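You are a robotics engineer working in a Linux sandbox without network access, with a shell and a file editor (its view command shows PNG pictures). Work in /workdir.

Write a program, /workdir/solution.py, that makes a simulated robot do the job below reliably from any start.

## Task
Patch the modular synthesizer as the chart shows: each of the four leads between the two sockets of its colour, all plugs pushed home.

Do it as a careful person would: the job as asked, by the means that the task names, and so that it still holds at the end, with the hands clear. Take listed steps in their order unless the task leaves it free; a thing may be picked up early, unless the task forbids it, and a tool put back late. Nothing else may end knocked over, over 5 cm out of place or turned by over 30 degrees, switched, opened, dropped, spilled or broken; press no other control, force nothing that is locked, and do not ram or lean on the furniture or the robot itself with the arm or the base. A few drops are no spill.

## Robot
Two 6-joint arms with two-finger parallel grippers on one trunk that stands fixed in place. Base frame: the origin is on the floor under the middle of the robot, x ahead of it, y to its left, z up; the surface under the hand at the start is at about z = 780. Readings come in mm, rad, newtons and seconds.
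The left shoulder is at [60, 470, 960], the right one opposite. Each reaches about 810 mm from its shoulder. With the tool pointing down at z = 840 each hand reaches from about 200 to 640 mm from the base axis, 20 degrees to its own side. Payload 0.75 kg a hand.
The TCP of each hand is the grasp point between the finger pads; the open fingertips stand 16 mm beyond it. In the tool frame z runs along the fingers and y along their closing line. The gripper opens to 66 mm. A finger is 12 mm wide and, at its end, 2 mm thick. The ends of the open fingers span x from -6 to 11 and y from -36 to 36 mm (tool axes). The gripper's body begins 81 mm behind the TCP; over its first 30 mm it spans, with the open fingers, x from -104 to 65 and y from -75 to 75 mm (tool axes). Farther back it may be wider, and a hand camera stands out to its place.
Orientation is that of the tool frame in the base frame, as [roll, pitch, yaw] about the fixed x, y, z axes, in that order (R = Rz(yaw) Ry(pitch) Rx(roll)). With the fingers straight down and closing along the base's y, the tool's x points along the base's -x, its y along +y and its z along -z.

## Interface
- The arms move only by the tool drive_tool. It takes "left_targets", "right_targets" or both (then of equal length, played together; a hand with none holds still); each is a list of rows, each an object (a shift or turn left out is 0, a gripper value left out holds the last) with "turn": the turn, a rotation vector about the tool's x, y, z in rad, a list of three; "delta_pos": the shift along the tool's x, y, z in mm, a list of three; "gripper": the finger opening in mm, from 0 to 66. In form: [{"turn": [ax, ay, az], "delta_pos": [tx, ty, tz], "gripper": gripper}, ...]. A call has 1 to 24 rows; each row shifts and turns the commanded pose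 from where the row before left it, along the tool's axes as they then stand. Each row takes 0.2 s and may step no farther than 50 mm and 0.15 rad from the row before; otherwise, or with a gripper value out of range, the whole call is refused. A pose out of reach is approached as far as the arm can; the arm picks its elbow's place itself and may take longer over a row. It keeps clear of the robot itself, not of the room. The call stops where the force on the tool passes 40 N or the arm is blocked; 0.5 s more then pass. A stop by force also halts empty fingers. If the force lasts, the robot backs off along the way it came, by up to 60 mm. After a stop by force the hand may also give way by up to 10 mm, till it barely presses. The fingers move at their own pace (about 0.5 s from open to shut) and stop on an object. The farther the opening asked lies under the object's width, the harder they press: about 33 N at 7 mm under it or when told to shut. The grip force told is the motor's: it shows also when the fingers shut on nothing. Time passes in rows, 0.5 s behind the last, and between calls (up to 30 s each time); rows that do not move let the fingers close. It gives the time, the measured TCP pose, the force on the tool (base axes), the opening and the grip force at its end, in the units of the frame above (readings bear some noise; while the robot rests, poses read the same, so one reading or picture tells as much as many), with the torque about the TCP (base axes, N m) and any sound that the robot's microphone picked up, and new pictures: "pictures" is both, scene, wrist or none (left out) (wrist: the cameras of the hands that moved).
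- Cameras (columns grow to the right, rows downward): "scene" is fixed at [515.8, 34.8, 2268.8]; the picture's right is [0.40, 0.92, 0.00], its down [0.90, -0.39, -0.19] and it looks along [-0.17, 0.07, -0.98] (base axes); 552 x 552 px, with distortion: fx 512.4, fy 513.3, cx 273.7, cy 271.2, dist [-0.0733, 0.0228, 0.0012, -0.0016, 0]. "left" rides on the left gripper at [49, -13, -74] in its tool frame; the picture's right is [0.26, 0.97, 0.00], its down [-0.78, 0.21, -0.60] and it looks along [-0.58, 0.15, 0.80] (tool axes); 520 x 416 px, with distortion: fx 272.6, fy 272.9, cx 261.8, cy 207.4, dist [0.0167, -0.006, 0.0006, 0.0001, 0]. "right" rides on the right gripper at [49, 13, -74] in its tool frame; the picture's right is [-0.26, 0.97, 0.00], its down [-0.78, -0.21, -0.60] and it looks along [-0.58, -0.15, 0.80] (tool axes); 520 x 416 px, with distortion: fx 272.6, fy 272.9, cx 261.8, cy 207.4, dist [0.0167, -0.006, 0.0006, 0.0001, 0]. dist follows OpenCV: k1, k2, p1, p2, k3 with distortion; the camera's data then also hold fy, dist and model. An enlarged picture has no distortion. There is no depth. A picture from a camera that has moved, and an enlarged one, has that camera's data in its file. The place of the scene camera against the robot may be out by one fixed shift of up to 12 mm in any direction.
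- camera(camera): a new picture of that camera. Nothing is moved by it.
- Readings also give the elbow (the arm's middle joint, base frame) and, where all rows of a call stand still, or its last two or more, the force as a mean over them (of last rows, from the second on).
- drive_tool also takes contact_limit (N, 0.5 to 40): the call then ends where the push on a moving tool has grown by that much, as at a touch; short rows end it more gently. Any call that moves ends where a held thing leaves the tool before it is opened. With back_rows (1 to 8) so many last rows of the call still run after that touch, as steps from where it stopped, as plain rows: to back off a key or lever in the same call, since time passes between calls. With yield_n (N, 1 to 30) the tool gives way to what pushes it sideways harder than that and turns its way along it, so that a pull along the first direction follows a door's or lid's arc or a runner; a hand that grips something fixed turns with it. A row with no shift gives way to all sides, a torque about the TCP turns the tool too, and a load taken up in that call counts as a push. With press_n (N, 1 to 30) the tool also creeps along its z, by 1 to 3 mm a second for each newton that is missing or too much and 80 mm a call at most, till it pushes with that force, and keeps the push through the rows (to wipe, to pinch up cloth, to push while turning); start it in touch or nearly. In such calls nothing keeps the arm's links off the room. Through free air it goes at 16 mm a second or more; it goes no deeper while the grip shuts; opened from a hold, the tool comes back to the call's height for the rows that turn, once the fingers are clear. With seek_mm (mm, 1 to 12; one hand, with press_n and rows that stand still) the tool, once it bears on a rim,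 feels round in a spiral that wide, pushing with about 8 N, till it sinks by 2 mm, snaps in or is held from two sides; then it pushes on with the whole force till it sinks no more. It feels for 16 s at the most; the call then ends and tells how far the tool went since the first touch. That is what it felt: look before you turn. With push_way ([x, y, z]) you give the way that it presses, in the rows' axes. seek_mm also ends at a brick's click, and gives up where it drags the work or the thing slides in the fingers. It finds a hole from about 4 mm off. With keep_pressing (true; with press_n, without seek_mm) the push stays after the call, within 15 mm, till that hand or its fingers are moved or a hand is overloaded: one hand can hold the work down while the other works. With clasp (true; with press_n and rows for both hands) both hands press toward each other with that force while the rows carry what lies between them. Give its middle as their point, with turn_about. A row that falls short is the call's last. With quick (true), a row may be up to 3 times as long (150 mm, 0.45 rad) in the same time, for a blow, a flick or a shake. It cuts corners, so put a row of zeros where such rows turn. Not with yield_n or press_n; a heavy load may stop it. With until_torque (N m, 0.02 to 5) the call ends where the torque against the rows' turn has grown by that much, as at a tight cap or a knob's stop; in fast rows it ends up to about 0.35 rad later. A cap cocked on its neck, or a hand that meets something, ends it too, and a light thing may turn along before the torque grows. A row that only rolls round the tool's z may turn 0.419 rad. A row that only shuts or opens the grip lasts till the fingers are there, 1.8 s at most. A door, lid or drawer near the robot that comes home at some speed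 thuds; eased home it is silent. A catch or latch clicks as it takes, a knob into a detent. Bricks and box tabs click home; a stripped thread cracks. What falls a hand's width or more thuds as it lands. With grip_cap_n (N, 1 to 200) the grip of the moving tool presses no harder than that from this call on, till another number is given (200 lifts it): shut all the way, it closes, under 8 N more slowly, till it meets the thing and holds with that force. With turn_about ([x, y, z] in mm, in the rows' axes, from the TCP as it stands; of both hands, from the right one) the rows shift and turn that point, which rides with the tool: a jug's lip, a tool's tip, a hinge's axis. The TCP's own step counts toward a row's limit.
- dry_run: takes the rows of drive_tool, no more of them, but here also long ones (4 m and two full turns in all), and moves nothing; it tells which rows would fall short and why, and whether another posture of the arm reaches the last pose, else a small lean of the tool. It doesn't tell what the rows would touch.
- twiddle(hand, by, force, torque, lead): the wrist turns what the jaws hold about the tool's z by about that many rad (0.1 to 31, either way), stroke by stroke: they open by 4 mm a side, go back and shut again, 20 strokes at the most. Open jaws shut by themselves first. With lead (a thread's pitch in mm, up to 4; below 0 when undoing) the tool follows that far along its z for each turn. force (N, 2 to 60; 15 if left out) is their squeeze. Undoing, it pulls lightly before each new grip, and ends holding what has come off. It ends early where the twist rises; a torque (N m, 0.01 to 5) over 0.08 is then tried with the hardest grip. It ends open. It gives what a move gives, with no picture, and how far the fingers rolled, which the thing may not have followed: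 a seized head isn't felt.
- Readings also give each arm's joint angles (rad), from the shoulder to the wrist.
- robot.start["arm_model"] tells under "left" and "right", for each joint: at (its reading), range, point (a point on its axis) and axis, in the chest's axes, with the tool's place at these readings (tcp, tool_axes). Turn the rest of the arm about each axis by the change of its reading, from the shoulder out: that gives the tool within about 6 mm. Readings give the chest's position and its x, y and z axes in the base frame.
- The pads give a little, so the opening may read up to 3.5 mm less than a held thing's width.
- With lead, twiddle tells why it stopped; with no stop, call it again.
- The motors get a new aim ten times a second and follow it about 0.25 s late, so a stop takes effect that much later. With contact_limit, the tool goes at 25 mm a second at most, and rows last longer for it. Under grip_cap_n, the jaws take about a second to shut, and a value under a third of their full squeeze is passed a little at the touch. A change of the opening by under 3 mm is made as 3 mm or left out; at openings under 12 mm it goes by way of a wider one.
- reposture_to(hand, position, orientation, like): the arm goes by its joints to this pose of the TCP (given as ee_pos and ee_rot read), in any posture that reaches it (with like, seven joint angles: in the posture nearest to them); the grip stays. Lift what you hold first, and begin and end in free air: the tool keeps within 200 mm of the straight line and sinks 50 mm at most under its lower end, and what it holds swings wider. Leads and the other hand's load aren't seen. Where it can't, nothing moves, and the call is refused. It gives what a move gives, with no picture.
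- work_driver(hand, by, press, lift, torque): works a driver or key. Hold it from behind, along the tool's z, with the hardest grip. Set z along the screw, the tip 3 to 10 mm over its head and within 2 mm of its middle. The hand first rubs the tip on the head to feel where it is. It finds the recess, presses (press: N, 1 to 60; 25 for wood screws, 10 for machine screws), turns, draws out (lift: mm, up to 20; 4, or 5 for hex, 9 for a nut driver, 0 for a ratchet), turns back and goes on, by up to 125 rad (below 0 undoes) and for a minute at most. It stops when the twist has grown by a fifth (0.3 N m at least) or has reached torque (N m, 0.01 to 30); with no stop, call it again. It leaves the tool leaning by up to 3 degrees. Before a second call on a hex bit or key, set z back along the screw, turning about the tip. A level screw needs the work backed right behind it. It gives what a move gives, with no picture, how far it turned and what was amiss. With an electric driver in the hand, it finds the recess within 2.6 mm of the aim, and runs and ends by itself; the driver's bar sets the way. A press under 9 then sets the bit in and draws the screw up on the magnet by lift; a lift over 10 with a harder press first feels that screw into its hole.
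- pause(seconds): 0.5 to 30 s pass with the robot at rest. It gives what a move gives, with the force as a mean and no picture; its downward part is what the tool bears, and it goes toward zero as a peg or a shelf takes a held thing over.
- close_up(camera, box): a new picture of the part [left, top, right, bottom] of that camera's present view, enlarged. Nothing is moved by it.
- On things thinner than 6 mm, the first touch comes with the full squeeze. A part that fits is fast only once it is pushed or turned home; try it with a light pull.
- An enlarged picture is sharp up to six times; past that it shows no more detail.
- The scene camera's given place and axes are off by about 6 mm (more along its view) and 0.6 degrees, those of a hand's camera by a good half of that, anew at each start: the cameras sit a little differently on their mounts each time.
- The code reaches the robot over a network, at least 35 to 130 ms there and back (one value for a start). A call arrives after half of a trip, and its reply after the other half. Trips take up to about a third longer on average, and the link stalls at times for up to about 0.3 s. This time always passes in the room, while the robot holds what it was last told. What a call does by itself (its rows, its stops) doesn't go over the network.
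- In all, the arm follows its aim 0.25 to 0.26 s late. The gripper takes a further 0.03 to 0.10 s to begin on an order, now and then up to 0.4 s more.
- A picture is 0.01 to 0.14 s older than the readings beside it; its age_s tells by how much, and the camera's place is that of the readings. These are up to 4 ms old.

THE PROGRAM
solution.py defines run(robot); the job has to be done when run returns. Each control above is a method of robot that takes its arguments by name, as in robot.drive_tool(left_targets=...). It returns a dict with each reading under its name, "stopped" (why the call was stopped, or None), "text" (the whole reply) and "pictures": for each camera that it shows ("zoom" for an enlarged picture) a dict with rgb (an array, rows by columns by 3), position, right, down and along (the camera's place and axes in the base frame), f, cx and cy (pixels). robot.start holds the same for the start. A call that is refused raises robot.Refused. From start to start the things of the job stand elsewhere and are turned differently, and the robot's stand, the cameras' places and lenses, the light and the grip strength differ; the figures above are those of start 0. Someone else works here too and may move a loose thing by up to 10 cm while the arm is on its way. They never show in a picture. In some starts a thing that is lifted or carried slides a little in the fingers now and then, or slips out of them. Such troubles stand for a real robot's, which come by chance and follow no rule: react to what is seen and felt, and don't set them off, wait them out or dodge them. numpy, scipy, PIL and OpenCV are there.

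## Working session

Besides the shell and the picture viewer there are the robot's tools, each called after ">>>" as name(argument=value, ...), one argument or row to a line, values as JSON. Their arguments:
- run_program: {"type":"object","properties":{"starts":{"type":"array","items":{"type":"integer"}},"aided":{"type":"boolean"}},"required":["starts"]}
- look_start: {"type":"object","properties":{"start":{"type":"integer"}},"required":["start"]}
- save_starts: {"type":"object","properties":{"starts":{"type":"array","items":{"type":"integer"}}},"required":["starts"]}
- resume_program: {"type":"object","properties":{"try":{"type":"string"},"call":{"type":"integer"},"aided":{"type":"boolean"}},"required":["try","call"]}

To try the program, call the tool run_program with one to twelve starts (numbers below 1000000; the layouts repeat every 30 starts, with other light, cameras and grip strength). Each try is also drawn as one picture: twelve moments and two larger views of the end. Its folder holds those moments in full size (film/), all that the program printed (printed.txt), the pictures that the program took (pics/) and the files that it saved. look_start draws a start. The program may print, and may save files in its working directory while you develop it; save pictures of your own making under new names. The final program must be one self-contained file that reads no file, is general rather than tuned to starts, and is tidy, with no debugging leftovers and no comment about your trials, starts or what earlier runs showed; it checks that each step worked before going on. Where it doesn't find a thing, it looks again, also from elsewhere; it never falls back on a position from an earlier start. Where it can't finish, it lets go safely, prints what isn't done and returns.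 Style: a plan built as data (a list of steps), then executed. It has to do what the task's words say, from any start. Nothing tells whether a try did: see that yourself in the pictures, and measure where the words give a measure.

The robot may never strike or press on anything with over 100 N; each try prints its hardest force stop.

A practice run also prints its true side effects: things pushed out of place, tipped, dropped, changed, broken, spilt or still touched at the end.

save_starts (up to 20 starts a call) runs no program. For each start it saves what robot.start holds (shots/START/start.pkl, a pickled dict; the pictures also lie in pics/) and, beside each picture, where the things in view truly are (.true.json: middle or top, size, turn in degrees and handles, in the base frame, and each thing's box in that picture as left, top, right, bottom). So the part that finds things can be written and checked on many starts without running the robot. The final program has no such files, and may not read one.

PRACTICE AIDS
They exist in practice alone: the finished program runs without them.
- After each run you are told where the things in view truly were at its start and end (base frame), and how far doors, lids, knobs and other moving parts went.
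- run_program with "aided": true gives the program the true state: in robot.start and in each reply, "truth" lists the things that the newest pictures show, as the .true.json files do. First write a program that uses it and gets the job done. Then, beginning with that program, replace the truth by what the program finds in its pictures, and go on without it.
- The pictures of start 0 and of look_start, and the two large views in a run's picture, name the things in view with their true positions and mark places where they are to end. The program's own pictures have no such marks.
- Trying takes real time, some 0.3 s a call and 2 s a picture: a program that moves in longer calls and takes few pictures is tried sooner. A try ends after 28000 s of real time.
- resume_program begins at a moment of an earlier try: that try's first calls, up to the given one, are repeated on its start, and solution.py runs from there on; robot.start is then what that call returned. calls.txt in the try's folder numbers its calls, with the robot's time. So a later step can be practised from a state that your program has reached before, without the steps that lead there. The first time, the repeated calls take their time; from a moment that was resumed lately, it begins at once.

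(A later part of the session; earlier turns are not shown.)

```bash
cd /workdir; cat src/a_geom.py src/b_panel.py src/c_hand.py
```

```text
"""Patches the modular synthesizer as its chart shows.

The panel's face is the yardstick: every camera is located against it, and each arm's model is fitted to that.
One hand brings a plug over its socket while the other one watches, feels the pin in and pushes it home.
The plan, at the end of this file, is a list of steps; each is checked, and tried again if it did not work.
"""

import copy
import functools
import itertools
import math
import operator
from collections import Counter, namedtuple

import cv2
import numpy as np
from scipy.optimize import least_squares
from scipy.spatial import cKDTree
from scipy.spatial.transform import Rotation

# All lengths are in mm. Poses are 4 x 4 matrices.
UP = np.array([0.0, 0.0, 1.0])
# Options are tuples that begin with their cost, or their score.
cost_of = score_of = operator.itemgetter(0)


# ---------------------------------------------------------------- geometry

def unit(v):
    v = np.asarray(v, float)
    return v / np.linalg.norm(v, axis=-1, keepdims=True)


def pose(rotation=None, position=(0, 0, 0)):
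    T = np.eye(4)
    if rotation is not None:
        T[:3, :3] = rotation
    T[:3, 3] = position
    return T


def spin(vector):
    return cv2.Rodrigues(np.asarray(vector, float))[0]


def spin_of(rotation):
    return Rotation.from_matrix(rotation).as_rotvec()


def inverse(T):
    return pose(T[:3, :3].T, -T[:3, :3].T @ T[:3, 3])


def place(T, points):
    return np.asarray(points, float) @ T[:3, :3].T + T[:3, 3]


def shifted(T, by):
    return pose(T[:3, :3], T[:3, 3] + by)


def nudged(T, step):
    """T moved by a shift (step[:3]) and a turn about its own origin (step[3:]), in world axes."""
    return pose(spin(step[3:]) @ T[:3, :3], T[:3, 3] + step[:3])


def gap(A, B):
    """The step that takes pose A to pose B."""
    return np.r_[B[:3, 3] - A[:3, 3], spin_of(B[:3, :3] @ A[:3, :3].T)]


def axes(z, x):
    z = unit(z)
    x = unit(np.asarray(x, float) - z * np.dot(x, z))
    return np.stack([x, np.cross(z, x), z], 1)


def heading(angle):
    return np.array([np.cos(angle), np.sin(angle), 0.0])


def slope(azimuth, dip):
    return heading(azimuth) * np.cos(dip) - UP * np.sin(dip)


def bearing(way):
    return np.arctan2(way[1], way[0])


def angle_between(a, b):
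    return float(np.arccos(np.clip(np.dot(unit(a), unit(b)), -1, 1)))


def from_box(points, low, high):
    """How far points are outside a box (below 0: inside)."""
    out = np.maximum(np.asarray(low) - points, points - high)
    return np.linalg.norm(np.maximum(out, 0), axis=-1) + np.minimum(out.max(-1), 0)


class View:
    """A picture, its lens and the pose of its camera."""

    def __init__(self, picture):
        self.rgb = np.ascontiguousarray(picture["rgb"])
        self.focal = np.array([picture["f"], picture.get("fy", picture["f"])], float)
        self.centre = np.array([picture["cx"], picture["cy"]], float)
        self.dist = np.array(picture.get("dist", np.zeros(5)), float)
        self.size = np.array(self.rgb.shape[1::-1])
        self.pose = pose(axes(picture["along"], picture["right"]), picture["position"])
        # How far things may seem shifted in this view, and how far a fit found them to be.
        self.doubt, self.offset = 1.5, np.zeros(3)
        # The tools' poses and openings at the time, where fingers may hide something.
        self.fingers = []

    def project(self, points, camera=None):
        q = place(inverse(self.pose if camera is None else camera), points)
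        depth = np.maximum(q[..., 2], 1.0)
        x, y = np.clip(q[..., 0] / depth, -3, 3), np.clip(q[..., 1] / depth, -3, 3)
        k1, k2, p1, p2, _ = self.dist
        r2 = np.minimum(x * x + y * y, 2.0)
        s = 1 + r2 * (k1 + k2 * r2)
        flat = np.stack([x * s + 2 * p1 * x * y + p2 * (r2 + 2 * x * x),
                         y * s + 2 * p2 * x * y + p1 * (r2 + 2 * y * y)], -1)
        return np.where(q[..., 2:] > 1.0, flat * self.focal + self.centre, -1e4)

    def ray(self, pixels):
        matrix = np.array([[self.focal[0], 0, self.centre[0]], [0, self.focal[1], self.centre[1]], [0, 0, 1]])
        flat = cv2.undistortPoints(np.asarray(pixels, float).reshape(-1, 1, 2), matrix, self.dist).reshape(np.shape(pixels))
        return unit(np.insert(flat, 2, 1, axis=-1)) @ self.pose[:3, :3].T

    def holds(self, pixels, margin=0):
        return np.all((pixels >= margin) & (pixels <= self.size - 1 - margin), -1)

    def sample(self, image, pixels):
        pixels = np.asarray(pixels, np.float32)
        return cv2.remap(image, pixels[..., 0], pixels[..., 1], cv2.INTER_LINEAR, borderMode=cv2.BORDER_REPLICATE)

    def flatten(self, image, frame, us, vs):
        """The image as it lies on the xy plane of a frame, and which part of that is in view."""
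        u, v = np.meshgrid(us, vs)
        pixels = self.project(place(frame, np.stack([u, v, 0 * u], -1)))
        return self.sample(image, pixels), self.holds(pixels)

    def search(self, image, face, step, frames, reach):
        """Where a flat face, drawn with pixels of a given size, fits best on the planes of the frames: (score, pose)."""
        us, vs = (np.arange(-half, half, step) for half in reach)
        best = (-1, None)
        for frame in frames:
            flat, _ = self.flatten(image, frame, us, vs)
            _, score, _, (i, j) = cv2.minMaxLoc(cv2.matchTemplate(flat, face, cv2.TM_CCOEFF_NORMED))
            if score > best[0]:
                middle = np.array([us[i], vs[j]]) + step * (np.array(face.shape[::-1]) - 1) / 2
                best = (score, frame @ pose(position=(*middle, 0)))
        return best

    def grey(self):
        return cv2.cvtColor(self.rgb, cv2.COLOR_RGB2GRAY).astype(np.float32)


class Chain:
    """The kinematics of one arm, from the model that the robot gives."""

    def __init__(self, model, chest):
        self.moving = [j for j, (low, high) in enumerate(model["range"]) if high > low]
        self.axes = unit(np.array(model["axis"])[self.moving] @ chest[:3, :3].T)
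        self.points = place(chest, np.array(model["point"])[self.moving])
        self.rest = np.array(model["at"])[self.moving]
        self.limits = np.array(model["range"])[self.moving]
        x, _, z = model["tool_axes"]
        self.tool = chest @ pose(axes(z, x), model["tcp"])
        self.shoulder = self.points[1]
        self.wrist = (self.tool[:3, 3] - self.points[4]) @ self.tool[:3, 2]

    def slack(self, q):
        """How far the joints are from the nearest end of their ranges."""
        return np.minimum(q - self.limits[:, 0], self.limits[:, 1] - q).min()

    def forward(self, q):
        """The tool's pose, the Jacobian and a point on each joint's axis."""
        R, t = np.eye(3), np.zeros(3)
        ways, points = np.empty((6, 3)), np.empty((6, 3))
        for j in range(6):
            ways[j], points[j] = R @ self.axes[j], R @ self.points[j] + t
            R = R @ spin(self.axes[j] * (q[j] - self.rest[j]))
            t = points[j] - R @ self.points[j]
        T = pose(R, t) @ self.tool
        return T, np.vstack([np.cross(ways, T[:3, 3] - points).T, ways.T]), points

    def solve(self, target, q):
        """The joint angles nearest to q that reach the target, or None."""
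        q = np.array(q, float)
        weight = np.array([1, 1, 1, 200, 200, 200.0])
        for _ in range(40):
            T, J, _ = self.forward(q)
            miss = gap(T, target) * weight
            if np.abs(miss).max() < 0.02:
                return q
            J = J * weight[:, None]
            step = np.linalg.solve(J.T @ J + 4 * np.eye(6), J.T @ miss)
            q = np.clip(q + step * min(1, 0.4 / np.abs(step).max()), *self.limits.T)
        return None


# ---------------------------------------------------------------- the synthesizer's panel
# Panel axes: x along the row of modules, y toward the knobs, z up; origin in the middle of its face.

DESK = 780.0
MODULE = 59.0
CASE = np.array([162.0, 67.0])
PANEL_HEIGHT = 50.0
SOCKETS = {
    "wobble sine": (-132, -12), "wobble square": (-104, -40),
    "oscillator pitch": (-73, -12), "oscillator out": (-45, -40),
    "filter in": (-14, -12), "filter sweep": (-14, -42), "filter out": (15, -27),
    "envelope gate": (45, -12), "envelope out": (73, -40),
    "output in": (104, -12), "output level": (132, -40),
}
KNOBS = [(MODULE * m, 40.0) for m in range(-2, 3)]
SCREWS = [(MODULE * m + u, v) for m in range(-2, 3) for u in (-23, 23) for v in (-58.5, 58.5)]


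def facing_robot(height):
    """Level frames over the middle of the desk, for all the ways in which a thing may face the robot."""
    return [pose(spin(UP * angle), (430, 0, height)) for angle in np.radians(np.arange(-150, -29, 3))]


class Panel:
    """Where the panel is, what it looks like, and where a camera that sees it must be."""

    SCALE = 3
    PATCH = 16
    US = np.arange(-180, 180.1, 1 / SCALE)
    VS = np.arange(-95, 95.1, 1 / SCALE)

    def __init__(self):
        self.pose = None
        u, v = np.meshgrid(self.US, self.VS)
        self.face = np.full(u.shape, 70, np.float32)
        self.face[(abs(abs(u) - MODULE) < 29) & (abs(v) < 62)] = 210
        for centres, radius, shade in ((SCREWS, 2.1, 155), (SOCKETS.values(), 4.3, 190),
                                       (SOCKETS.values(), 2.2, 25), (KNOBS, 9.5, 40), (KNOBS[::2], 7.0, 220)):
            for a, b in centres:
                self.face[np.hypot(u - a, v - b) < radius] = shade
        self.face = cv2.GaussianBlur(self.face, (0, 0), 1.0)
        self.marks = np.array(SCREWS + list(SOCKETS.values()), float)

    def socket(self, name):
        return place(self.pose, [*SOCKETS[name], 0.5])

    def search(self, view):
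        """The best fit of the striped face over the desk in a wide picture: (score, pose)."""
        face = cv2.resize(self.face, None, fx=1 / (3 * self.SCALE), fy=1 / (3 * self.SCALE),
                          interpolation=cv2.INTER_AREA)[11:-11, 11:-11]
        return view.search(view.grey(), face, 3, facing_robot(DESK + PANEL_HEIGHT), (600, 600))

    def matches(self, view, grey, reach):
        """Marks of the face, and the places on the panel's plane at which the view shows them."""
        flat, inside = view.flatten(grey, self.pose, self.US, self.VS)
        h, r = self.PATCH, int(reach * self.SCALE)
        found = []
        for mark in self.marks:
            i, j = np.round((mark - (self.US[0], self.VS[0])) * self.SCALE).astype(int)
            if not inside[j - r:j + r + 1, i - r:i + r + 1].any():
                continue
            score = cv2.matchTemplate(flat[j - h - r:j + h + r + 1, i - h - r:i + h + r + 1],
                                      self.face[j - h:j + h + 1, i - h:i + h + 1], cv2.TM_CCOEFF_NORMED)
            _, top, _, (a, b) = cv2.minMaxLoc(score)
            ci, cj = i + a - r, j + b - r
            if top < 0.6 or not (0 < a < 2 * r and 0 < b < 2 * r) or not inside[cj - h:cj + h + 1, ci - h:ci + h + 1].all():
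                continue
            s = score[b - 1:b + 2, a - 1:a + 2].astype(float)
            twist = (s[0, 0] + s[2, 2] - s[0, 2] - s[2, 0]) / 4
            curve = np.array([[s[1, 0] + s[1, 2] - 2 * s[1, 1], twist], [twist, s[0, 1] + s[2, 1] - 2 * s[1, 1]]])
            if np.linalg.eigvalsh(curve).max() > -0.002:
                continue
            fine = -np.linalg.solve(curve, [(s[1, 2] - s[1, 0]) / 2, (s[2, 1] - s[0, 1]) / 2])
            found.append((mark, mark + (np.array([a, b]) - r + np.clip(fine, -1, 1)) / self.SCALE))
        return np.array(found).reshape(-1, 2, 2)

    def locate(self, views, reach=20, doubt=(15, 15, 15, 0.08, 0.08, 0.08)):
        """Corrects the pose of the camera that took these views; returns the number of marks that agree, or 0."""
        guess = views[0].pose
        greys = [view.grey() for view in views]
        step, count = np.zeros(6), 0
        for reach in (reach, min(reach, 5), 2):
            pairs = [self.matches(view, grey, reach) for view, grey in zip(views, greys)]
            owner = np.concatenate([np.full(len(p), k) for k, p in enumerate(pairs)])
            pairs = np.concatenate(pairs)
            count = 0
            if len(pairs) < 8:
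                break
            _, keep = cv2.findHomography(pairs[:, 0], pairs[:, 1], cv2.RANSAC, 0.4 + 0.05 * reach)
            if keep is None or keep.sum() < 8:
                break
            keep = keep.ravel() > 0
            points = place(self.pose, np.pad(pairs[keep], ((0, 0), (0, 0), (0, 1))))
            groups = [(view, points[owner[keep] == k, 0], view.project(points[owner[keep] == k, 1]))
                      for k, view in enumerate(views)]

            def misses(x):
                camera = nudged(guess, x)
                return np.concatenate([(v.project(marks, camera) - seen).ravel() / 0.3 for v, marks, seen in groups]
                                      + [x / doubt])

            fit = least_squares(misses, step, loss="soft_l1", x_scale=doubt)
            step = fit.x
            count = int((np.linalg.norm(fit.fun[:-6].reshape(-1, 2), axis=1) < 3).sum())
            for view in views:
                view.pose = nudged(guess, step)
        if count < 8:
            for view in views:
                view.pose = guess
            return 0
        return count

    def locate_roughly(self, view):
        """The same for a camera whose pose may be far out: tries guesses all round it, and keeps the best."""
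        given, found = view.pose, []
        for x, y in itertools.product((0, -22, 22), repeat=2):
            view.pose = shifted(given, (x, y, 0))
            found.append((self.locate([view], 18), view.pose))
        view.pose = max(found, key=score_of)[1]

    def learn(self, views):
        """Takes the face, lettering included, from located views, and picks marks on it."""
        total, weight = np.zeros_like(self.face), np.zeros_like(self.face)
        for view in views:
            flat, inside = view.flatten(view.grey(), self.pose, self.US, self.VS)
            share = cv2.distanceTransform(inside.astype(np.uint8), cv2.DIST_L2, 3).clip(0, 60)
            total += flat * share
            weight += share
        self.face = np.where(weight > 0, total / np.maximum(weight, 1e-6), self.face).astype(np.float32)
        u, v = np.meshgrid(self.US, self.VS)
        allowed = (abs(u) < 142) & (v > -56) & (v < 18) & (weight > 0)
        for a, b in self.marks:
            allowed &= np.hypot(u - a, v - b) > 7
        corners = cv2.goodFeaturesToTrack(self.face, 120, 0.08, 5 * self.SCALE, mask=allowed.astype(np.uint8),
                                          blockSize=5 * self.SCALE)
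        self.marks = np.vstack([self.marks, corners.reshape(-1, 2) / self.SCALE + (self.US[0], self.VS[0])])


# ---------------------------------------------------------------- the robot's cameras and arms

ROBOT_BASE = (-300, -700, 0), (170, 700, 835)
FINGER_END = 16.0
# The gripper's body, its two cameras and the wrist, as boxes in the tool's axes.
HAND_BOXES = (((-35, -75, -135), (25, 75, -72)), ((-104, -25, -135), (0, 25, -86)),
              ((25, -28, -112), (66, 28, -66)), ((-42, -42, -260), (42, 42, -135)))


class Trouble(Exception):
    """A step did not work out."""


class Camera:
    """Takes whole or enlarged pictures."""

    def __init__(self, robot, name):
        self.robot, self.name = robot, name
        self.lens = View(robot.start["pictures"][name])
        self.pose = self.lens.pose

    def take(self, target=None, width=0):
        """The whole picture, or the part that is so wide at the target."""
        if target is not None:
            size = self.lens.size
            pixels = self.lens.focal[0] * width / np.linalg.norm(target - self.pose[:3, 3])
            half = size * np.clip(pixels / size[0], 1 / 6, 1) / 2
            middle = np.clip(self.lens.project(target, self.pose), half, size - half)
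            box = [int(edge) for edge in (*(middle - half), *(middle + half))]
            return View(self.robot.close_up(camera=self.name, box=box)["pictures"]["zoom"])
        return View(self.robot.camera(camera=self.name)["pictures"][self.name])

    def look(self, target=None, width=0):
        view = self.take(target, width)
        view.pose = self.pose
        return view


def finger_size(back):
    """Where a finger's two edges are and how thick it is, so far behind its end."""
    return np.maximum(-4.5 - 0.36 * back, -29), np.minimum(10 + 0.3 * back, 31), np.minimum(2 + 0.3 * back, 26)


def hidden(view, points):
    """Which points the fingers hide in a view."""
    lines = points[:, None] + unit(view.pose[:3, 3] - points)[:, None] * np.arange(0, 80.0)[:, None]
    covered = np.zeros(len(points), bool)
    for tool, opening in view.fingers:
        x, y, z = np.moveaxis(place(inverse(tool), lines), -1, 0)
        low, high, thick = finger_size(FINGER_END - z)
        out = abs(y) - opening / 2
        covered |= ((z < FINGER_END + 1) & (x > low - 1) & (x < high + 1) & (out > 0) & (out < thick + 1)).any(1)
    return covered


def from_hand(points, opening):
    """How far points (tool axes) are from the hand."""
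    low, high, thick = finger_size(np.maximum(FINGER_END - points[..., 2], 0))
    out = opening / 2 + thick
    fingers = np.stack([low, -out, 0 * low - 72], -1), np.stack([high, out, 0 * low + FINGER_END], -1)
    return np.min([from_box(points, *box) for box in (fingers, *HAND_BOXES)], axis=0)


@functools.lru_cache(None)
def hand_shape(opening):
    """Points on the fingers, the gripper, its cameras and the wrist, in the tool's axes."""
    points = []
    for back in (0, 7, 15, 25, 36, 48, 61, 75):
        low, high, thick = finger_size(back)
        points += [(x, y * (opening / 2 + out), FINGER_END - back)
                   for x in (low, (low + high) / 2, high) for y in (-1, 1) for out in (0, thick)]
    points += itertools.product((-35, 25), range(-75, 76, 15), (-72, -110))
    points += itertools.product((-60, -82, -104), (-25, 0, 25), (-90, -110, -132))
    points += [(x, y, z) for x, z in ((40, -66), (56, -74), (66, -88), (50, -112)) for y in (-28, -10, 10, 28)]
    points += [(42 * np.cos(k), 42 * np.sin(k), z) for k in np.arange(8) * np.pi / 4 for z in range(-135, -240, -25)]
    return np.array(points, float)


class Hand:
    """One arm. Its joints read a little wrong, so its model is fitted to what its camera sees of the panel."""

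    # Unknowns: six joint offsets, the arm's place against the panel, the camera's place on the hand.
    DOUBT = np.array([0.01, 0.01, 0.01, 0.04, 0.04, 0.08, 15, 15, 4, 0.003, 0.003, 0.02, 4, 4, 4, 0.005, 0.005, 0.005])
    SIGHTING = np.array([0.4, 0.4, 0.4, 0.003, 0.003, 0.003])
    STIFFNESS = np.array([100, 190, 190, 60, 115, 40]) * 1e3
    # How far a joint's aim has to lead it before it moves (rad).
    STICKING = np.array([6, 10, 7, 2, 1.5, 2]) * 1e-3

    def __init__(self, robot, side):
        start = robot.start
        self.robot, self.side = robot, side
        self.sign = 1 if side == "left" else -1
        self.camera = Camera(robot, side)
        self.told = Chain(start["arm_model"][side], pose(np.array(start["chest axes"]).T, start["chest position"]))
        self.read(start)
        self.command, self.aims = self.reading, self.joints
        self.given_mount = inverse(self.reading) @ self.camera.pose
        self.sag, self.sticking = np.zeros(6), self.STICKING
        self.sightings = []
        self.adjust(np.zeros(18))
        self.parked = self.parking(np.array(start["pictures"]["scene"]["position"]))

    def read(self, reply):
        self.reading = pose(Rotation.from_euler("xyz", reply[self.side + "_ee_rot"]).as_matrix(), reply[self.side + "_ee_pos"])
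        rounded = np.array(reply[self.side + "_joint angles"])[self.told.moving]
        exact = self.told.solve(self.reading, rounded)
        self.joints = rounded if exact is None else exact
        self.opening = reply[self.side + "_opening"]

    def adjust(self, unknowns):
        middle = pose(position=(430, 0, 830))
        shift = nudged(middle, unknowns[6:12]) @ inverse(middle)
        chain = copy.copy(self.told)
        chain.rest = chain.rest - unknowns[:6]
        chain.axes, chain.points = chain.axes @ shift[:3, :3].T, place(shift, chain.points)
        chain.tool = shift @ chain.tool
        self.unknowns, self.chain = unknowns, chain
        self.mount = self.given_mount @ nudged(np.eye(4), unknowns[12:])

    def learn(self, camera):
        """Refits the model to one more true pose of the camera."""
        self.sightings = self.sightings[:5] + self.sightings[5:][-6:] + [(self.joints, camera)]

        def misses(unknowns):
            self.adjust(unknowns)
            return np.concatenate([gap(self.chain.forward(q)[0] @ self.mount, seen) / self.SIGHTING
                                   for q, seen in self.sightings] + [unknowns / self.DOUBT])

        self.adjust(least_squares(misses, self.unknowns, x_scale=self.DOUBT, loss="soft_l1", f_scale=2, max_nfev=10).x)

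    @property
    def tool(self):
        return self.chain.forward(self.joints)[0]

    def look(self, target=None, width=0):
        self.camera.pose = self.tool @ self.mount
        view = self.camera.take(target, width)
        crept = self.told.solve(view.pose @ inverse(self.given_mount), self.joints)
        self.joints = self.joints if crept is None else crept
        view.pose = self.tool @ self.mount
        return view

    def sees(self, point, within):
        """Whether a point is near enough and in the half of the camera's picture that the fingers leave free."""
        camera, lens = self.tool @ self.mount, self.camera.lens
        pixel = lens.project(point, camera)
        return np.linalg.norm(point - camera[:3, 3]) < within and lens.holds(pixel, 35) and pixel[1] < lens.centre[1]

    def body(self, q):
        """Points on the whole arm."""
        T, _, joints = self.chain.forward(q)
        links = [np.linspace(joints[a], joints[b], 8) for a, b in ((1, 2), (2, 4))]
        return np.vstack([place(T, hand_shape(40)[::2]), *links])

    # -- planning

    def parking(self, eye):
        """A folded posture, turned back just so far that the arm hides nothing of the desk from an eye above."""
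        def hiding(q):
            body = self.body(q)
            shadow = eye + (body - eye) * (DESK - eye[2]) / (body[:, 2:] - eye[2])
            return max(140, shadow[:, 0].max())

        return min((np.array([turn, -0.3, 1.76, 0, 1.69, 0]) for turn in (1.35, 1.5, 1.65, 1.8)), key=hiding)

    def posture(self, T):
        """Joint angles for a pose of the tool, elbow up and wrist bent, or None."""
        wrist = place(T, (0, 0, -self.chain.wrist)) - self.chain.shoulder
        if not 200 < np.linalg.norm(wrist) < 595 or np.hypot(*wrist[:2]) < 130:
            return None
        for roll in (0, -2, 2):
            q = self.chain.solve(T, [-self.sign * np.arctan2(wrist[1], wrist[0]), 0.3, 1.5, 0, 1.3, roll])
            if q is not None and q[4] > 0.25 and abs(q[3]) < 2.3 and q[2] > 0.4:
                return q if self.chain.slack(q) > 0.1 else None
        return None

    def may_push(self, q):
        """Whether a push is allowed here. It is commanded as a lower pose, which the robot wants clear of its base."""
        points = place(self.told.forward(q + self.sag)[0], hand_shape(24))
        return from_box(points - 25 * UP, *ROBOT_BASE).min() > 14

    def viewpoints(self, target, way, distance):
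        """Postures in which the camera looks along a way at the target, past the fingers."""
        ray = self.mount[:3, :3] @ unit([0, -0.4, 1])
        upright = axes(way, self.chain.shoulder - target - 300 * UP) @ axes(ray, (1, 0, 0)).T
        for roll in (0, 0.7, -0.7, 1.4, -1.4):
            turned = spin(way * roll) @ upright
            q = self.posture(pose(turned, target - way * distance - turned @ self.mount[:3, 3]))
            if q is not None:
                yield q

    def route(self, start, end, point=(0, 0, 0), pace=40):
        """Joint angles that take a point of the tool along a straight line, easing off, while the wrist turns evenly."""
        a, b = (place(self.chain.forward(q)[0], point) for q in (start, end))
        count = 2 + int(1.3 * max(np.linalg.norm(b - a) / pace, np.abs(end - start).max() / (0.003 * pace)))
        path = []
        for share in np.sin(np.linspace(0, np.pi / 2, count + 1)[1:]):
            even = start + share * (end - start)
            turned = self.chain.forward(even)[0][:3, :3]
            q = self.chain.solve(pose(turned, a + share * (b - a) - turned @ point), even)
            path.append(even if q is None or np.abs(q - even).max() > 0.6 else q)
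        return path

    # -- moving

    def send(self, path, grip=None, **limits):
        """Plays joint aims as rows; returns the text of the replies."""
        rows, text = [], ""
        for aims in path:
            step = gap(self.command, self.told.forward(aims)[0])
            count = 1 + int(max(np.linalg.norm(step[:3]) / 45, np.linalg.norm(step[3:]) / 0.13))
            for between in np.linspace(self.aims, aims, count + 1)[1:]:
                T = self.told.forward(between)[0]
                row = inverse(self.command) @ T
                rows.append({"delta_pos": row[:3, 3].tolist(), "turn": spin_of(row[:3, :3]).tolist()})
                self.command = T
            self.aims = aims
        if grip is not None:
            rows[0]["gripper"] = grip
        for first in range(0, len(rows), 24):
            reply = self.robot.drive_tool(**{self.side + "_targets": rows[first:first + 24]}, **limits)
            self.read(reply)
            text += reply["text"]
            if reply["stopped"] or "out of reach" in reply["text"]:
                self.take_bearings()
                raise Trouble(reply["stopped"] or "a pose was out of reach")
        return text

    def take_bearings(self):
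        """After a move that ended early: tells the arm to stay where it is, so that its command is known again."""
        self.command, self.aims = self.reading, self.joints
        try:
            self.read(self.robot.reposture_to(
                hand=self.side, position=self.reading[:3, 3].tolist(), like=np.insert(self.joints, 2, 0).tolist(),
                orientation=Rotation.from_matrix(self.reading[:3, :3]).as_euler("xyz").tolist()))
        except self.robot.Refused:
            pass

    def follow(self, path, grip=None, **limits):
        """Goes through joint angles, each joint's aim leading it by its friction."""
        steps = np.diff([self.joints, *path], axis=0)
        way, aims = np.zeros(6), []
        for q, step in zip(path, steps):
            way = np.clip(way + step / 0.003, -1, 1)
            aims.append(q + self.sag + way * self.sticking)
        self.send(aims, grip, **limits)
        self.sag = self.sag + 0.7 * (path[-1] - self.joints)

    def go(self, end, point=(0, 0, 0), pace=40, grip=None):
        self.follow(self.route(self.joints, end, point, pace), grip)

    def move_by(self, shift, pace):
        """Shifts the tool, as far as it can reach."""
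        ends = (self.chain.solve(shifted(self.tool, share * shift), self.joints) for share in (1, 0.6, 0.3, 0))
        self.go(next(q for q in ends if q is not None), pace=pace)

    def feel(self):
        """Rocks the joints to and fro, to find how far an aim has to lead each of them either way."""
        rock = np.array([20, -26, 24, 8, 8, 8]) * 1e-3
        middle, lags = self.joints + self.sag, []
        for shares in ((0.6, 0.9, 1), (0.2, -0.5, -0.85, -1)):
            self.send([middle + rock * share for share in shares])
            lags.append(self.aims - self.joints)
        felt = np.sign(rock) * (lags[0] - lags[1]) / 2
        self.sag = np.mean(lags, axis=0)
        self.sticking = np.r_[(self.sticking + np.clip(felt / self.STICKING, 0.4, 2) * self.STICKING)[:3] / 2, self.STICKING[3:]]
        return felt

    def edge(self, T, point, push=0, gain=0.8):
        """A small step toward a pose, with the joints set to bear a downward push (N) at a point of the tool."""
        wanted = self.chain.solve(T, self.joints)
        if wanted is None:
            raise Trouble("a pose is out of reach")
        now, J, _ = self.chain.forward(self.joints)
        sinking = -(J[2] + np.cross(J[3:].T, now[:3, :3] @ point)[:, 2])
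        change = wanted - self.joints
        expected = self.joints + gain * change
        text = self.send([expected + self.sag + self.sticking * np.clip(change / 0.002, -1, 1) + push * sinking / self.STIFFNESS])
        if not push:
            self.sag = self.sag + 0.3 * np.clip(expected - self.joints, -0.006, 0.006)
        return text

    def rest(self, grip=None):
        """Takes the push off the joints and, if told, works the fingers."""
        self.send([self.joints + self.sag] * (2 if grip is None else 5), grip)
```

```bash
cd /workdir; cat src/d_plug.py src/e_room.py
```

```text
# ---------------------------------------------------------------- plugs
# Places on a plug are counted back from the tip of its pin.

COLOURS = ("red", "green", "yellow", "blue")
PIN, MIDDLE, LENGTH = 14.0, 27.0, 51.0
RADIUS, PIN_RADIUS = 5.5, 1.75
CORD, CORD_STEP = 300.0, 5.0  # the length of a cord from tail to tail, and the steps in which it is traced
UNSEEN = -0.3  # the evidence for a cord at a place that a view does not show


def radius_at(places):
    return np.interp(places, (38, 42, LENGTH), (RADIUS, 4.0, 2.8))


def hues(rgb):
    """Red over green and green over blue, as logarithms: shade changes them little."""
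    logs = np.log(cv2.GaussianBlur(rgb.astype(np.float32), (0, 0), 0.8) + 8)
    return logs[..., 0] - logs[..., 1], logs[..., 1] - logs[..., 2]


def tint(view, colour):
    """How far each pixel has a lead's colour (up to 1) or lacks it (down to -1)."""
    a, b = hues(view.rgb)
    tests = {"red": (a - 0.75 * b - 0.3, 5 * b + 0.25),
             "yellow": (b - 1.5 * a - 0.36, 3 * a + 0.1),
             "green": (-a - 0.05, 1.5 * b + 0.2 * a - 0.25),
             "blue": (-b - 0.2, 0.05 - a)}
    return np.clip(np.minimum(*tests[colour]) / 0.25, -1, 1)


def thickness(view, colour, near):
    """How deep each pixel lies inside the colour, or outside it (below 0), in mm at the distance of a point."""
    scale = view.focal[0] / place(inverse(view.pose), near)[2]
    kernel = np.ones((1 + 2 * int(0.8 * scale),) * 2, np.uint8)
    strength = np.ptp(cv2.GaussianBlur(view.rgb, (0, 0), 0.8), axis=2) * (tint(view, colour) > 0)
    # Colour bleeds into a grey ground, so the edge is where it has fallen to half.
    mask = (strength > 0.5 * cv2.dilate(strength, np.ones((5, 5), np.uint8))).astype(np.uint8)
    mask = cv2.morphologyEx(mask, cv2.MORPH_CLOSE, kernel)
    return (cv2.distanceTransform(mask, cv2.DIST_L2, 5) - cv2.distanceTransform(1 - mask, cv2.DIST_L2, 5)) / scale, scale


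def blobs(view, colour, near):
    """Pixels in the middle of patches of a colour that are as thick and as long as a plug."""
    depth, scale = thickness(view, colour, near)
    count, labels, stats, _ = cv2.connectedComponentsWithStats((depth > 3.2).astype(np.uint8))
    found = []
    for k in range(1, count):
        rows, columns = np.nonzero(labels == k)
        weight = depth[rows, columns] - 3.2
        if 0.6 < weight.max() < 5.5 and stats[k, 2:4].max() < 75 * scale:
            found.append(np.average([columns, rows], axis=1, weights=weight ** 2))
    return found


def outline(middles, ways, eye, spacing):
    """Points on the outlines of plugs as an eye sees them, the outward ways there, their places and their worth."""
    middles, ways = middles[..., None, :], ways[..., None, :]
    sight = unit(middles - eye)
    side = unit(np.cross(ways, sight) + 1e-9)
    facing = np.sum(ways * sight, -1, keepdims=True)
    slant = np.sqrt(1.000001 - facing ** 2)
    ahead = np.cross(ways, side) * np.where(facing > 0, 1, -1)
    along, rim = np.arange(PIN + 2, LENGTH - 1, spacing), np.arange(0.45, 1.3, spacing / 12)
    rear = rim[rim > 0.7]
    places = np.tile(np.r_[along, np.full(len(rim), PIN), np.full(len(rear), 38)], 2)[:, None]
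    turn = np.r_[np.full(len(along), np.pi / 2), rim, np.pi - rear]
    turn = np.r_[turn, -turn][:, None]
    points = middles + ways * (MIDDLE - places) + radius_at(places) * (np.cos(turn) * ahead + np.sin(turn) * side)
    outward = unit(np.cos(turn) * np.cross(sight, side) + np.sin(turn) * np.maximum(abs(facing), 1e-3) * side)
    worth = np.where(places > 38, np.clip(((places - 36) * slant - 2.5) / 2, 0, 1), 1.0)
    worth = np.where(np.cos(turn) < -0.1, np.clip((0.45 - slant) / 0.1, 0, 1), worth)
    return points, outward, places[:, 0], worth[..., 0]


class Plug:
    """A plug's middle, and the way that its pin points."""

    def __init__(self, middle, way):
        self.middle, self.way = np.array(middle, float), unit(way)

    def at(self, places):
        return self.middle + np.multiply.outer(MIDDLE - np.asarray(places, float), self.way)

    def moved(self, T):
        return Plug(place(T, self.middle), T[:3, :3] @ self.way)

    def distance(self, points):
        places = np.clip(MIDDLE - (points - self.middle) @ self.way, 0, LENGTH)
        return np.linalg.norm(points - self.at(places), axis=-1) - RADIUS

    @staticmethod
    def likeliest(views, colour, middles, ways, handicap=0):
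        """Of many plugs, the one whose outline best matches the views."""
        score = np.zeros(len(ways)) - handicap
        for view in views:
            image = tint(view, colour)
            points, outward, _, worth = outline(middles, ways, view.pose[:3, 3], 3)
            step = view.sample(image, view.project(points - 2.2 * outward)) - view.sample(image, view.project(points + 2.5 * outward))
            score += (step * worth).sum(1) / worth.sum(1)
        return Plug(middles[np.argmax(score)], ways[np.argmax(score)])

    @staticmethod
    def guess(views, colour, middles):
        """The plug that best matches the views, with its middle near one of the given points."""
        fat = sum(view.sample(thickness(view, colour, middles[0])[0], view.project(middles)[None])[0].clip(-8, 5)
                  for view in views)
        k = np.arange(500)
        rise, round_ = 1 - (2 * k + 1) / 500, k * 2.39996
        ways = np.stack([np.sqrt(1 - rise ** 2) * np.cos(round_), np.sqrt(1 - rise ** 2) * np.sin(round_), rise], 1)
        middles = np.concatenate([middles[np.argmax(fat)] + shift * ways for shift in (-5, -2.5, 0, 2.5, 5)])
        # A plug may hang with its pin down, but hardly stands on its tail.
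        return Plug.likeliest(views, colour, middles, np.tile(ways, (5, 1)), len(views) * np.tile(rise - 0.4, 5).clip(0))

    @staticmethod
    def find(views, colour, middles):
        """That guess, fitted, and the shares of its outline that agree."""
        fits = [Plug.guess(views, colour, middles).fit(views, colour)]
        plug, shares = fits[0]
        if 0.35 < np.median(shares) < 0.8:
            fits.append(plug.search(views, colour, MIDDLE, [*2 * np.eye(3), 5 * plug.way], 0.12 * np.eye(3)).fit(views, colour))
        return max(fits, key=lambda fit: sum(fit[1]))

    def search(self, views, colour, pivot, shifts, turns):
        """The best match among plugs that are shifted, and turned about a place, by shares of the given vectors."""
        plug, random = self, np.random.default_rng(0)
        for scale in (1, 0.3):
            shares = random.normal(0, scale, (8000, len(shifts) + len(turns)))
            ways = Rotation.from_rotvec(shares[:, len(shifts):] @ np.array(turns)).apply(plug.way)
            middles = plug.at(pivot) + shares[:, :len(shifts)] @ np.array(shifts) + (pivot - MIDDLE) * ways
            plug = Plug.likeliest(views, colour, middles, ways, 0.03 * (shares ** 2).sum(1))
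        return plug

    def edges(self, view, image, reach):
        """The outline's outward ways and places, how far outside it the colour's edge is, its worth, and how sure the edge is."""
        points, outward, places, worth = outline(self.middle + view.offset, self.way, view.pose[:3, 3], 1.25)
        steps = np.arange(-reach - 1, reach + 1.05, 0.1)
        pixels = view.project(points[:, None] + steps[:, None] * outward[:, None])
        sums = np.cumsum(view.sample(image, pixels), 1)
        drop = (2 * sums[:, 10:-10] - sums[:, :-20] - sums[:, 20:]) / 10
        best = drop.argmax(1)
        worth = worth * view.holds(pixels).all(1) * ~hidden(view, points + 0.5 * outward)
        sure = np.clip(drop.max(1) / 0.7, 0, 1) ** 2 * (best > 0) * (best < drop.shape[1] - 1)
        return outward, places, steps[10 + best] + 0.05, worth, sure

    def pin_edges(self, view, reach):
        """The same for the bare pin, whose two edges are sought as a pair."""
        places = np.arange(2, PIN - 1)
        points, sight = self.at(places) + view.offset, unit(self.at(PIN) - view.pose[:3, 3])
        side = np.cross(self.way, sight)
        seen = ((PIN - places) * np.linalg.norm(side) > 1 + RADIUS * (self.way @ sight)) & ~hidden(view, points)
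        side = unit(side)
        steps = np.arange(-reach - PIN_RADIUS - 0.4, reach + PIN_RADIUS + 0.45, 0.1)
        pixels = view.project(points[:, None] + steps[:, None] * side)
        seen &= view.holds(pixels).all(1)
        shades = np.log(view.sample(view.rgb, pixels) + 20.0)
        contrast = np.linalg.norm(shades[:, 8:] - shades[:, :-8], axis=2)[seen].sum(0) / max(seen.sum(), 4)
        width = round(20 * PIN_RADIUS)
        both = np.sqrt(contrast[width:] * contrast[:-width])
        best = both.argmax()
        sure = np.clip(both[best] / 0.4, 0, 1) ** 2 * (0 < best < len(both) - 1)
        return np.tile(side, (len(places), 1)), places, np.full(len(places), 0.1 * best - reach), 1.0 * seen, np.full(len(places), sure)

    def fit(self, views, colour, doubt=(6, 0.4), ties=()):
        """The plug fitted to its outlines, and for each view the share of the outline that agrees.

        A tie (place, way, doubt) holds that place on the plug from moving along the way."""
        plug, images = self, [tint(view, colour) for view in views]
        # Unknowns: the plug's shift and turn; for each view, its offset and how much wider it shows the colour.
        prior = np.diag(1 / np.r_[[doubt[0]] * 3, [doubt[1]] * 3, np.concatenate([[view.doubt] * 3 + [0.3] for view in views])])
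        prior = np.vstack([prior] + [np.r_[way, (way - self.way * (way @ self.way)) * (MIDDLE - where), np.zeros(4 * len(views))] / slack
                                     for where, way, slack in ties])
        prior, unknowns = prior.T @ prior, np.zeros(prior.shape[1])
        for view in views:
            view.offset = np.zeros(3)
        for reach in (4, 3, 2, 1.5, 1.2, 1.2):
            rows, misses, worths, weights = [], [], [], []
            for k, (view, image) in enumerate(zip(views, images)):
                parts = [plug.edges(view, image, reach)] + ([plug.pin_edges(view, reach)] if reach <= 2 else [])
                outward, places, found, worth, sure = (np.concatenate(part) for part in zip(*parts))
                row = np.zeros((len(found), len(unknowns)))
                row[:, :3] = row[:, 6 + 4 * k:9 + 4 * k] = outward
                row[:, 3:6] = (outward - np.outer(outward @ plug.way, plug.way)) * (MIDDLE - places)[:, None]
                row[:, 9 + 4 * k] = places >= PIN
                rows.append(row)
                misses.append(found - row[:, 9 + 4 * k] * unknowns[9 + 4 * k])
                worths.append(worth * (places >= PIN))
                weights.append(worth * sure)
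            A, b, weight = np.vstack(rows), np.concatenate(misses), np.concatenate(weights)
            step = np.zeros(len(unknowns))
            for width in np.geomspace(reach, 0.25 + reach / 6, 5):
                w = weight / (1 + ((A @ step - b) / width) ** 2) ** 2 / 0.6 ** 2
                step = np.linalg.solve(A.T @ (A * w[:, None]) + prior, A.T @ (w * b) - prior @ unknowns)
            unknowns = unknowns + step
            plug = Plug(self.middle + unknowns[:3], self.way + unknowns[3:6])
            for k, view in enumerate(views):
                view.offset = unknowns[6 + 4 * k:9 + 4 * k]
        return plug, [float(np.sum(w * (abs(row @ step - miss) < 0.5) * (worth > 0)) / max(worth.sum(), 20))
                      for row, miss, worth, w in zip(rows, misses, worths, weights)]


def cord_evidence(view, colour, near):
    """How well each pixel of a view bears out that a cord passes there."""
    evidence = np.clip(thickness(view, colour, near)[0] + 1.5, -4, 3)
    coarse = np.stack(np.meshgrid(*(np.linspace(0, size - 1, 64) for size in view.size)), -1)
    fingers = hidden(view, view.pose[:3, 3] + 125 * view.ray(coarse).reshape(-1, 3)).reshape(64, 64).astype(np.uint8)
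    fingers = cv2.resize(cv2.dilate(fingers, np.ones((3, 3), np.uint8)), view.rgb.shape[1::-1])
    return np.where(fingers, np.maximum(evidence, UNSEEN), evidence)


def trace(views, colour, plug, solid):
    """Points along a plug's cord as far as the views agree on it. Solid tells which points lie in things that hide it."""
    images = [cord_evidence(view, colour, plug.middle) for view in views]
    bends = np.array([(0, 0)] + [0.15 * ring * heading(k * np.pi / 3 / ring)[:2] for ring in (1, 2, 3) for k in range(6 * ring)])
    own = plug.at(np.arange(1, LENGTH + 1, CORD_STEP))
    paths, ways, scores, best = own[None], -plug.way[None], np.zeros(1), (0, own)
    for _ in range(int((CORD + LENGTH) / CORD_STEP)):
        across = unit(np.cross(ways, (0.53, 0.29, 0.1)))
        ways = unit(ways[:, None] + bends @ np.stack([across, np.cross(ways, across)], 1))
        points = paths[:, -1:] + CORD_STEP * ways
        scores = scores[:, None] - 8 * (bends ** 2).sum(1) - 20 * solid(points)
        # The cord of a plug that lies flat is likelier on the desk than in the air.
        scores = scores - 0.6 * (abs(plug.way[2]) < 0.12) * (points[..., 2] > DESK + 12)
        matches = []
        for view, image in zip(views, images):
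            pixels = view.project(points)
            sight = unit(view.pose[:3, 3] - points)
            behind = solid(points + np.multiply.outer((6, 20, 40), sight)).any(0)
            match = np.where(view.holds(pixels) & ~behind, view.sample(image, pixels), UNSEEN)
            # Pixels that the path has used already prove nothing, nor does a step along the line of sight.
            apart = np.linalg.norm(np.cross(paths[:, :-3] - paths[:, -1:], sight[:, :1]), axis=2).min(1, keepdims=True)
            fresh = np.minimum(1, 1.4 * np.linalg.norm(np.cross(ways, sight), axis=2)) * (apart > 5)
            matches.append(np.minimum(match, match * fresh))
        # Where there are views to spare, something may be in the way in one of them.
        worst = np.minimum(np.min(matches, 0), 0)
        scores = scores + np.sum(matches, 0) + (0.5 if len(views) < 4 else -0.6) * worst - 1
        order = np.argsort(-scores, axis=None)[:3000]
        _, first = np.unique(np.round(points.reshape(-1, 3)[order] / 1.5), axis=0, return_index=True)
        rows, columns = np.unravel_index(order[np.sort(first)[:250]], scores.shape)
        paths = np.concatenate([paths[rows], points[rows, columns, None]], 1)
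        ways, scores = ways[rows, columns], scores[rows, columns]
        best = max(best, (scores[0], paths[0]), key=score_of)
    return best[1][len(own) - 1:]


# ---------------------------------------------------------------- the chart and the other things on the desk

class Chart:
    """The card that leans on the desk. It shows the panel's sockets, coloured where a lead goes."""

    HALF = np.array([160.0, 102.0])
    LEAN = pose(spin([np.radians(32), 0, 0]))
    HEIGHT = 55.0

    def __init__(self):
        self.pose = None
        # How well it fitted the scene camera's picture when it was found.
        self.match = 0

    @staticmethod
    def dot(socket):
        u, v = SOCKETS[socket]
        return np.array([1.03 * u - 0.5, 1.27 * v - 15, 0])

    def face(self, step):
        u, v = np.meshgrid(np.arange(-185, 185.1, step), np.arange(-127, 127.1, step))
        face = np.where((abs(u) < self.HALF[0]) & (abs(v) < self.HALF[1]), 5.3, 4.0)
        face[(abs(abs(abs(u) - 61) - 61) < 29.5) & (v > -95) & (v < 66)] = 5.0
        return cv2.GaussianBlur(face.astype(np.float32), (0, 0), 0.7)

    def fits(self, view, levels, step, reach):
        """The best fit of the card where it leans on each of the level frames, best first: (score, pose)."""
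        image, face, eye, found = np.log(view.rgb[..., 2].astype(np.float32) + 30), self.face(step), view.pose[:3, 3], []
        for level in levels:
            score, T = view.search(image, face, step, [level @ self.LEAN], reach)
            sight = T[:3, 3] - eye
            found.append((score, pose(T[:3, :3], eye + sight * (DESK + self.HEIGHT - eye[2]) / sight[2])))
        return sorted(found, key=score_of, reverse=True)

    def candidates(self, view):
        """The few places on the desk at which a view shows something like the card."""
        levels = [level @ pose(position=(0, back, 0))
                  for level in facing_robot(DESK + self.HEIGHT)[::2] for back in range(-420, 421, 35)]
        found = []
        for _, T in self.fits(view, levels, 5, (1000, 170)):
            if all(np.linalg.norm((T - other)[:3, 3]) > 150 for other in found):
                found.append(T)
        return found[:3]

    def refine(self, view, T):
        """The best fit near a pose: (score, pose)."""
        for step, turn in ((3, 0.05), (1.5, 0.012)):
            levels = [nudged(T @ inverse(self.LEAN), (0, 0, 0, 0, 0, turn * k)) for k in range(-3, 4)]
            score, T = self.fits(view, levels, step, (230, 200))[0]
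        return score, T

    def read(self, view, T):
        """The two sockets of each colour on a card at about this pose, or None if the view does not show them."""
        us, vs = np.arange(-170, 170), np.arange(-100, 10)
        colours = np.stack([tint(view, colour) > 0 for colour in COLOURS], -1).astype(np.float32)
        covered = cv2.blur(view.flatten(colours, T, us, vs)[0], (9, 9))
        # The pattern of sockets is slid, turned and stretched till most colour lies on it.
        slides = range(-12, 13, 2)
        u, v, turn, stretch = np.array(list(itertools.product(slides, slides, np.arange(-2, 3) / 50, (0.97, 1, 1.03)))).T[..., None]
        across, up, _ = np.array([self.dot(socket) for socket in SOCKETS]).T
        shares = covered[np.round(up + v + turn * across - vs[0]).astype(int), np.round(stretch * across + u - us[0]).astype(int)]
        best = shares[np.sort(shares, 1)[:, -2:].sum((1, 2)).argmax()]
        pairs = {colour: list(itertools.compress(SOCKETS, best[:, k] > 0.6)) for k, colour in enumerate(COLOURS)}
        return pairs if all(len(pair) == 2 for pair in pairs.values()) else None


def from_post(points, foot, radius, height):
    across = np.linalg.norm(points[..., :2] - foot[:2], axis=-1)
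    return from_box(np.stack([across, points[..., 2] - foot[2]], -1), (-radius, -99), (radius, height))


class Room:
    """What a hand has to keep clear of."""

    STEP = 4.0
    XS, YS = np.arange(100, 900, STEP), np.arange(-900, 900, STEP)
    # Other gear on the desk is taken to be this high.
    GEAR_HEIGHT = 70.0

    def __init__(self, panel, chart):
        self.panel, self.chart = panel, chart
        self.from_gear = None
        # The sockets in which plugs stand, with their colours.
        self.filled = {}
        # Points along the cords that start from those plugs, but for the lead in hand.
        self.cords = np.empty((0, 3))

    def survey(self, view):
        """Maps all that covers the desk's wood, but for the synthesizer, the chart and the leads."""
        a, b = hues(view.rgb)
        brown, glare = (b - a > -0.1) & (b - 1.5 * a < 0.22), view.rgb[..., 0] > 251
        wood = brown & (glare | (a > 0.43 * np.median(a[brown & (a > 0.2) & (view.rgb[..., 0] > 100)])))
        x, y = np.meshgrid(self.XS, self.YS)
        gear = np.ones(x.shape, bool)
        for height in (35, 0):
            points = np.stack([x, y, np.full(x.shape, DESK + height)], -1)
            bare = view.sample(wood.astype(np.float32), view.project(points)) > 0.5
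            sight = unit(view.pose[:3, 3] - points)
            known = np.min([self.from_known(points + sight * length) for length in range(0, 121, 15)], axis=0) < 12
            gear &= ~bare & ~known
        kernel = cv2.getStructuringElement(cv2.MORPH_ELLIPSE, (5, 5))
        open_desk = cv2.morphologyEx(bare.astype(np.uint8), cv2.MORPH_OPEN, kernel, iterations=2)
        edge = np.median(self.XS[open_desk[abs(self.YS) < 450].argmax(1)])
        gear = (gear & (x > edge + 15)).astype(np.uint8)
        # What is no wider than a plug with its shadow is not gear.
        for operation, times in ((cv2.MORPH_OPEN, 1), (cv2.MORPH_CLOSE, 1), (cv2.MORPH_OPEN, 2), (cv2.MORPH_CLOSE, 3)):
            gear = cv2.morphologyEx(gear, operation, kernel, iterations=times)
        self.from_gear = self.STEP * (cv2.distanceTransform(1 - gear, cv2.DIST_L2, 5) - cv2.distanceTransform(gear, cv2.DIST_L2, 5))

    def from_known(self, points):
        on_panel = place(inverse(self.panel.pose), points)
        on_chart = place(inverse(self.chart.pose), points)
        footprint = place(self.chart.LEAN, on_chart)
        half = self.chart.HALF * (1, self.chart.LEAN[1, 1])
        chart = np.maximum(on_chart[..., 2], from_box(footprint, (*-half, -99), (*half, self.chart.HEIGHT)))
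        return np.minimum(from_box(on_panel, (*-CASE, -99), (*CASE, 0)), chart)

    def solid(self, points):
        return (self.from_known(points) < -2) | (points[..., 2] < DESK - 2)

    def from_cords(self, points):
        return cKDTree(self.cords).query(points)[0]

    def from_arches(self, points):
        """How far points are from the space in which cords arch."""
        space = from_box(place(inverse(self.panel.pose), points), (-240, -110, -99), (240, 90, 120))
        return np.minimum(space, self.from_cords(points) - 22)

    def lookup(self, grid, points):
        cells = np.round((points[..., :2] - (self.XS[0], self.YS[0])) / self.STEP).astype(int)
        return grid[cells[..., 1].clip(0, len(self.YS) - 1), cells[..., 0].clip(0, len(self.XS) - 1)]

    def caught(self, cords):
        """For the traces from the ends of a loose lead, after how many points each runs in under other gear, or None."""
        broken = all(len(cord) * CORD_STEP < CORD - 20 for cord in cords)
        for cord in cords:
            outside = np.where(cord[:, 2] < DESK + 15, self.lookup(self.from_gear, cord), np.inf)[:int(CORD / CORD_STEP)]
            if broken and outside[-1] < 40:
                yield len(cord)
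            else:
                yield 1 + np.argmax(outside < 5) if outside.min() < -3 else None

    def away_from_gear(self, point):
        rows, columns = np.nonzero(self.from_gear < 0)
        steps = point[:2] - np.stack([self.XS[columns], self.YS[rows]], 1)
        return heading(bearing(steps[np.linalg.norm(steps, axis=1) < 110].sum(0)))

    def clearance(self, points, but=None):
        """How far points are from all things, but for the plug in the socket named."""
        across, above = self.lookup(self.from_gear, points), points[..., 2] - DESK - self.GEAR_HEIGHT
        gear = np.hypot(np.maximum(across, 0), np.maximum(above, 0)) + np.minimum(np.maximum(across, above), 0)
        posts = [from_post(points, foot, 10, 17) for foot in place(self.panel.pose, np.pad(KNOBS, ((0, 0), (0, 1))))]
        posts += [from_post(points, self.panel.socket(socket), radius, height)
                  for socket in self.filled if socket != but for radius, height in ((RADIUS, 26), (2.5, 42))]
        return np.min([points[..., 2] - DESK, self.from_known(points), gear,
                       from_box(points, *ROBOT_BASE), *posts], axis=0)
```

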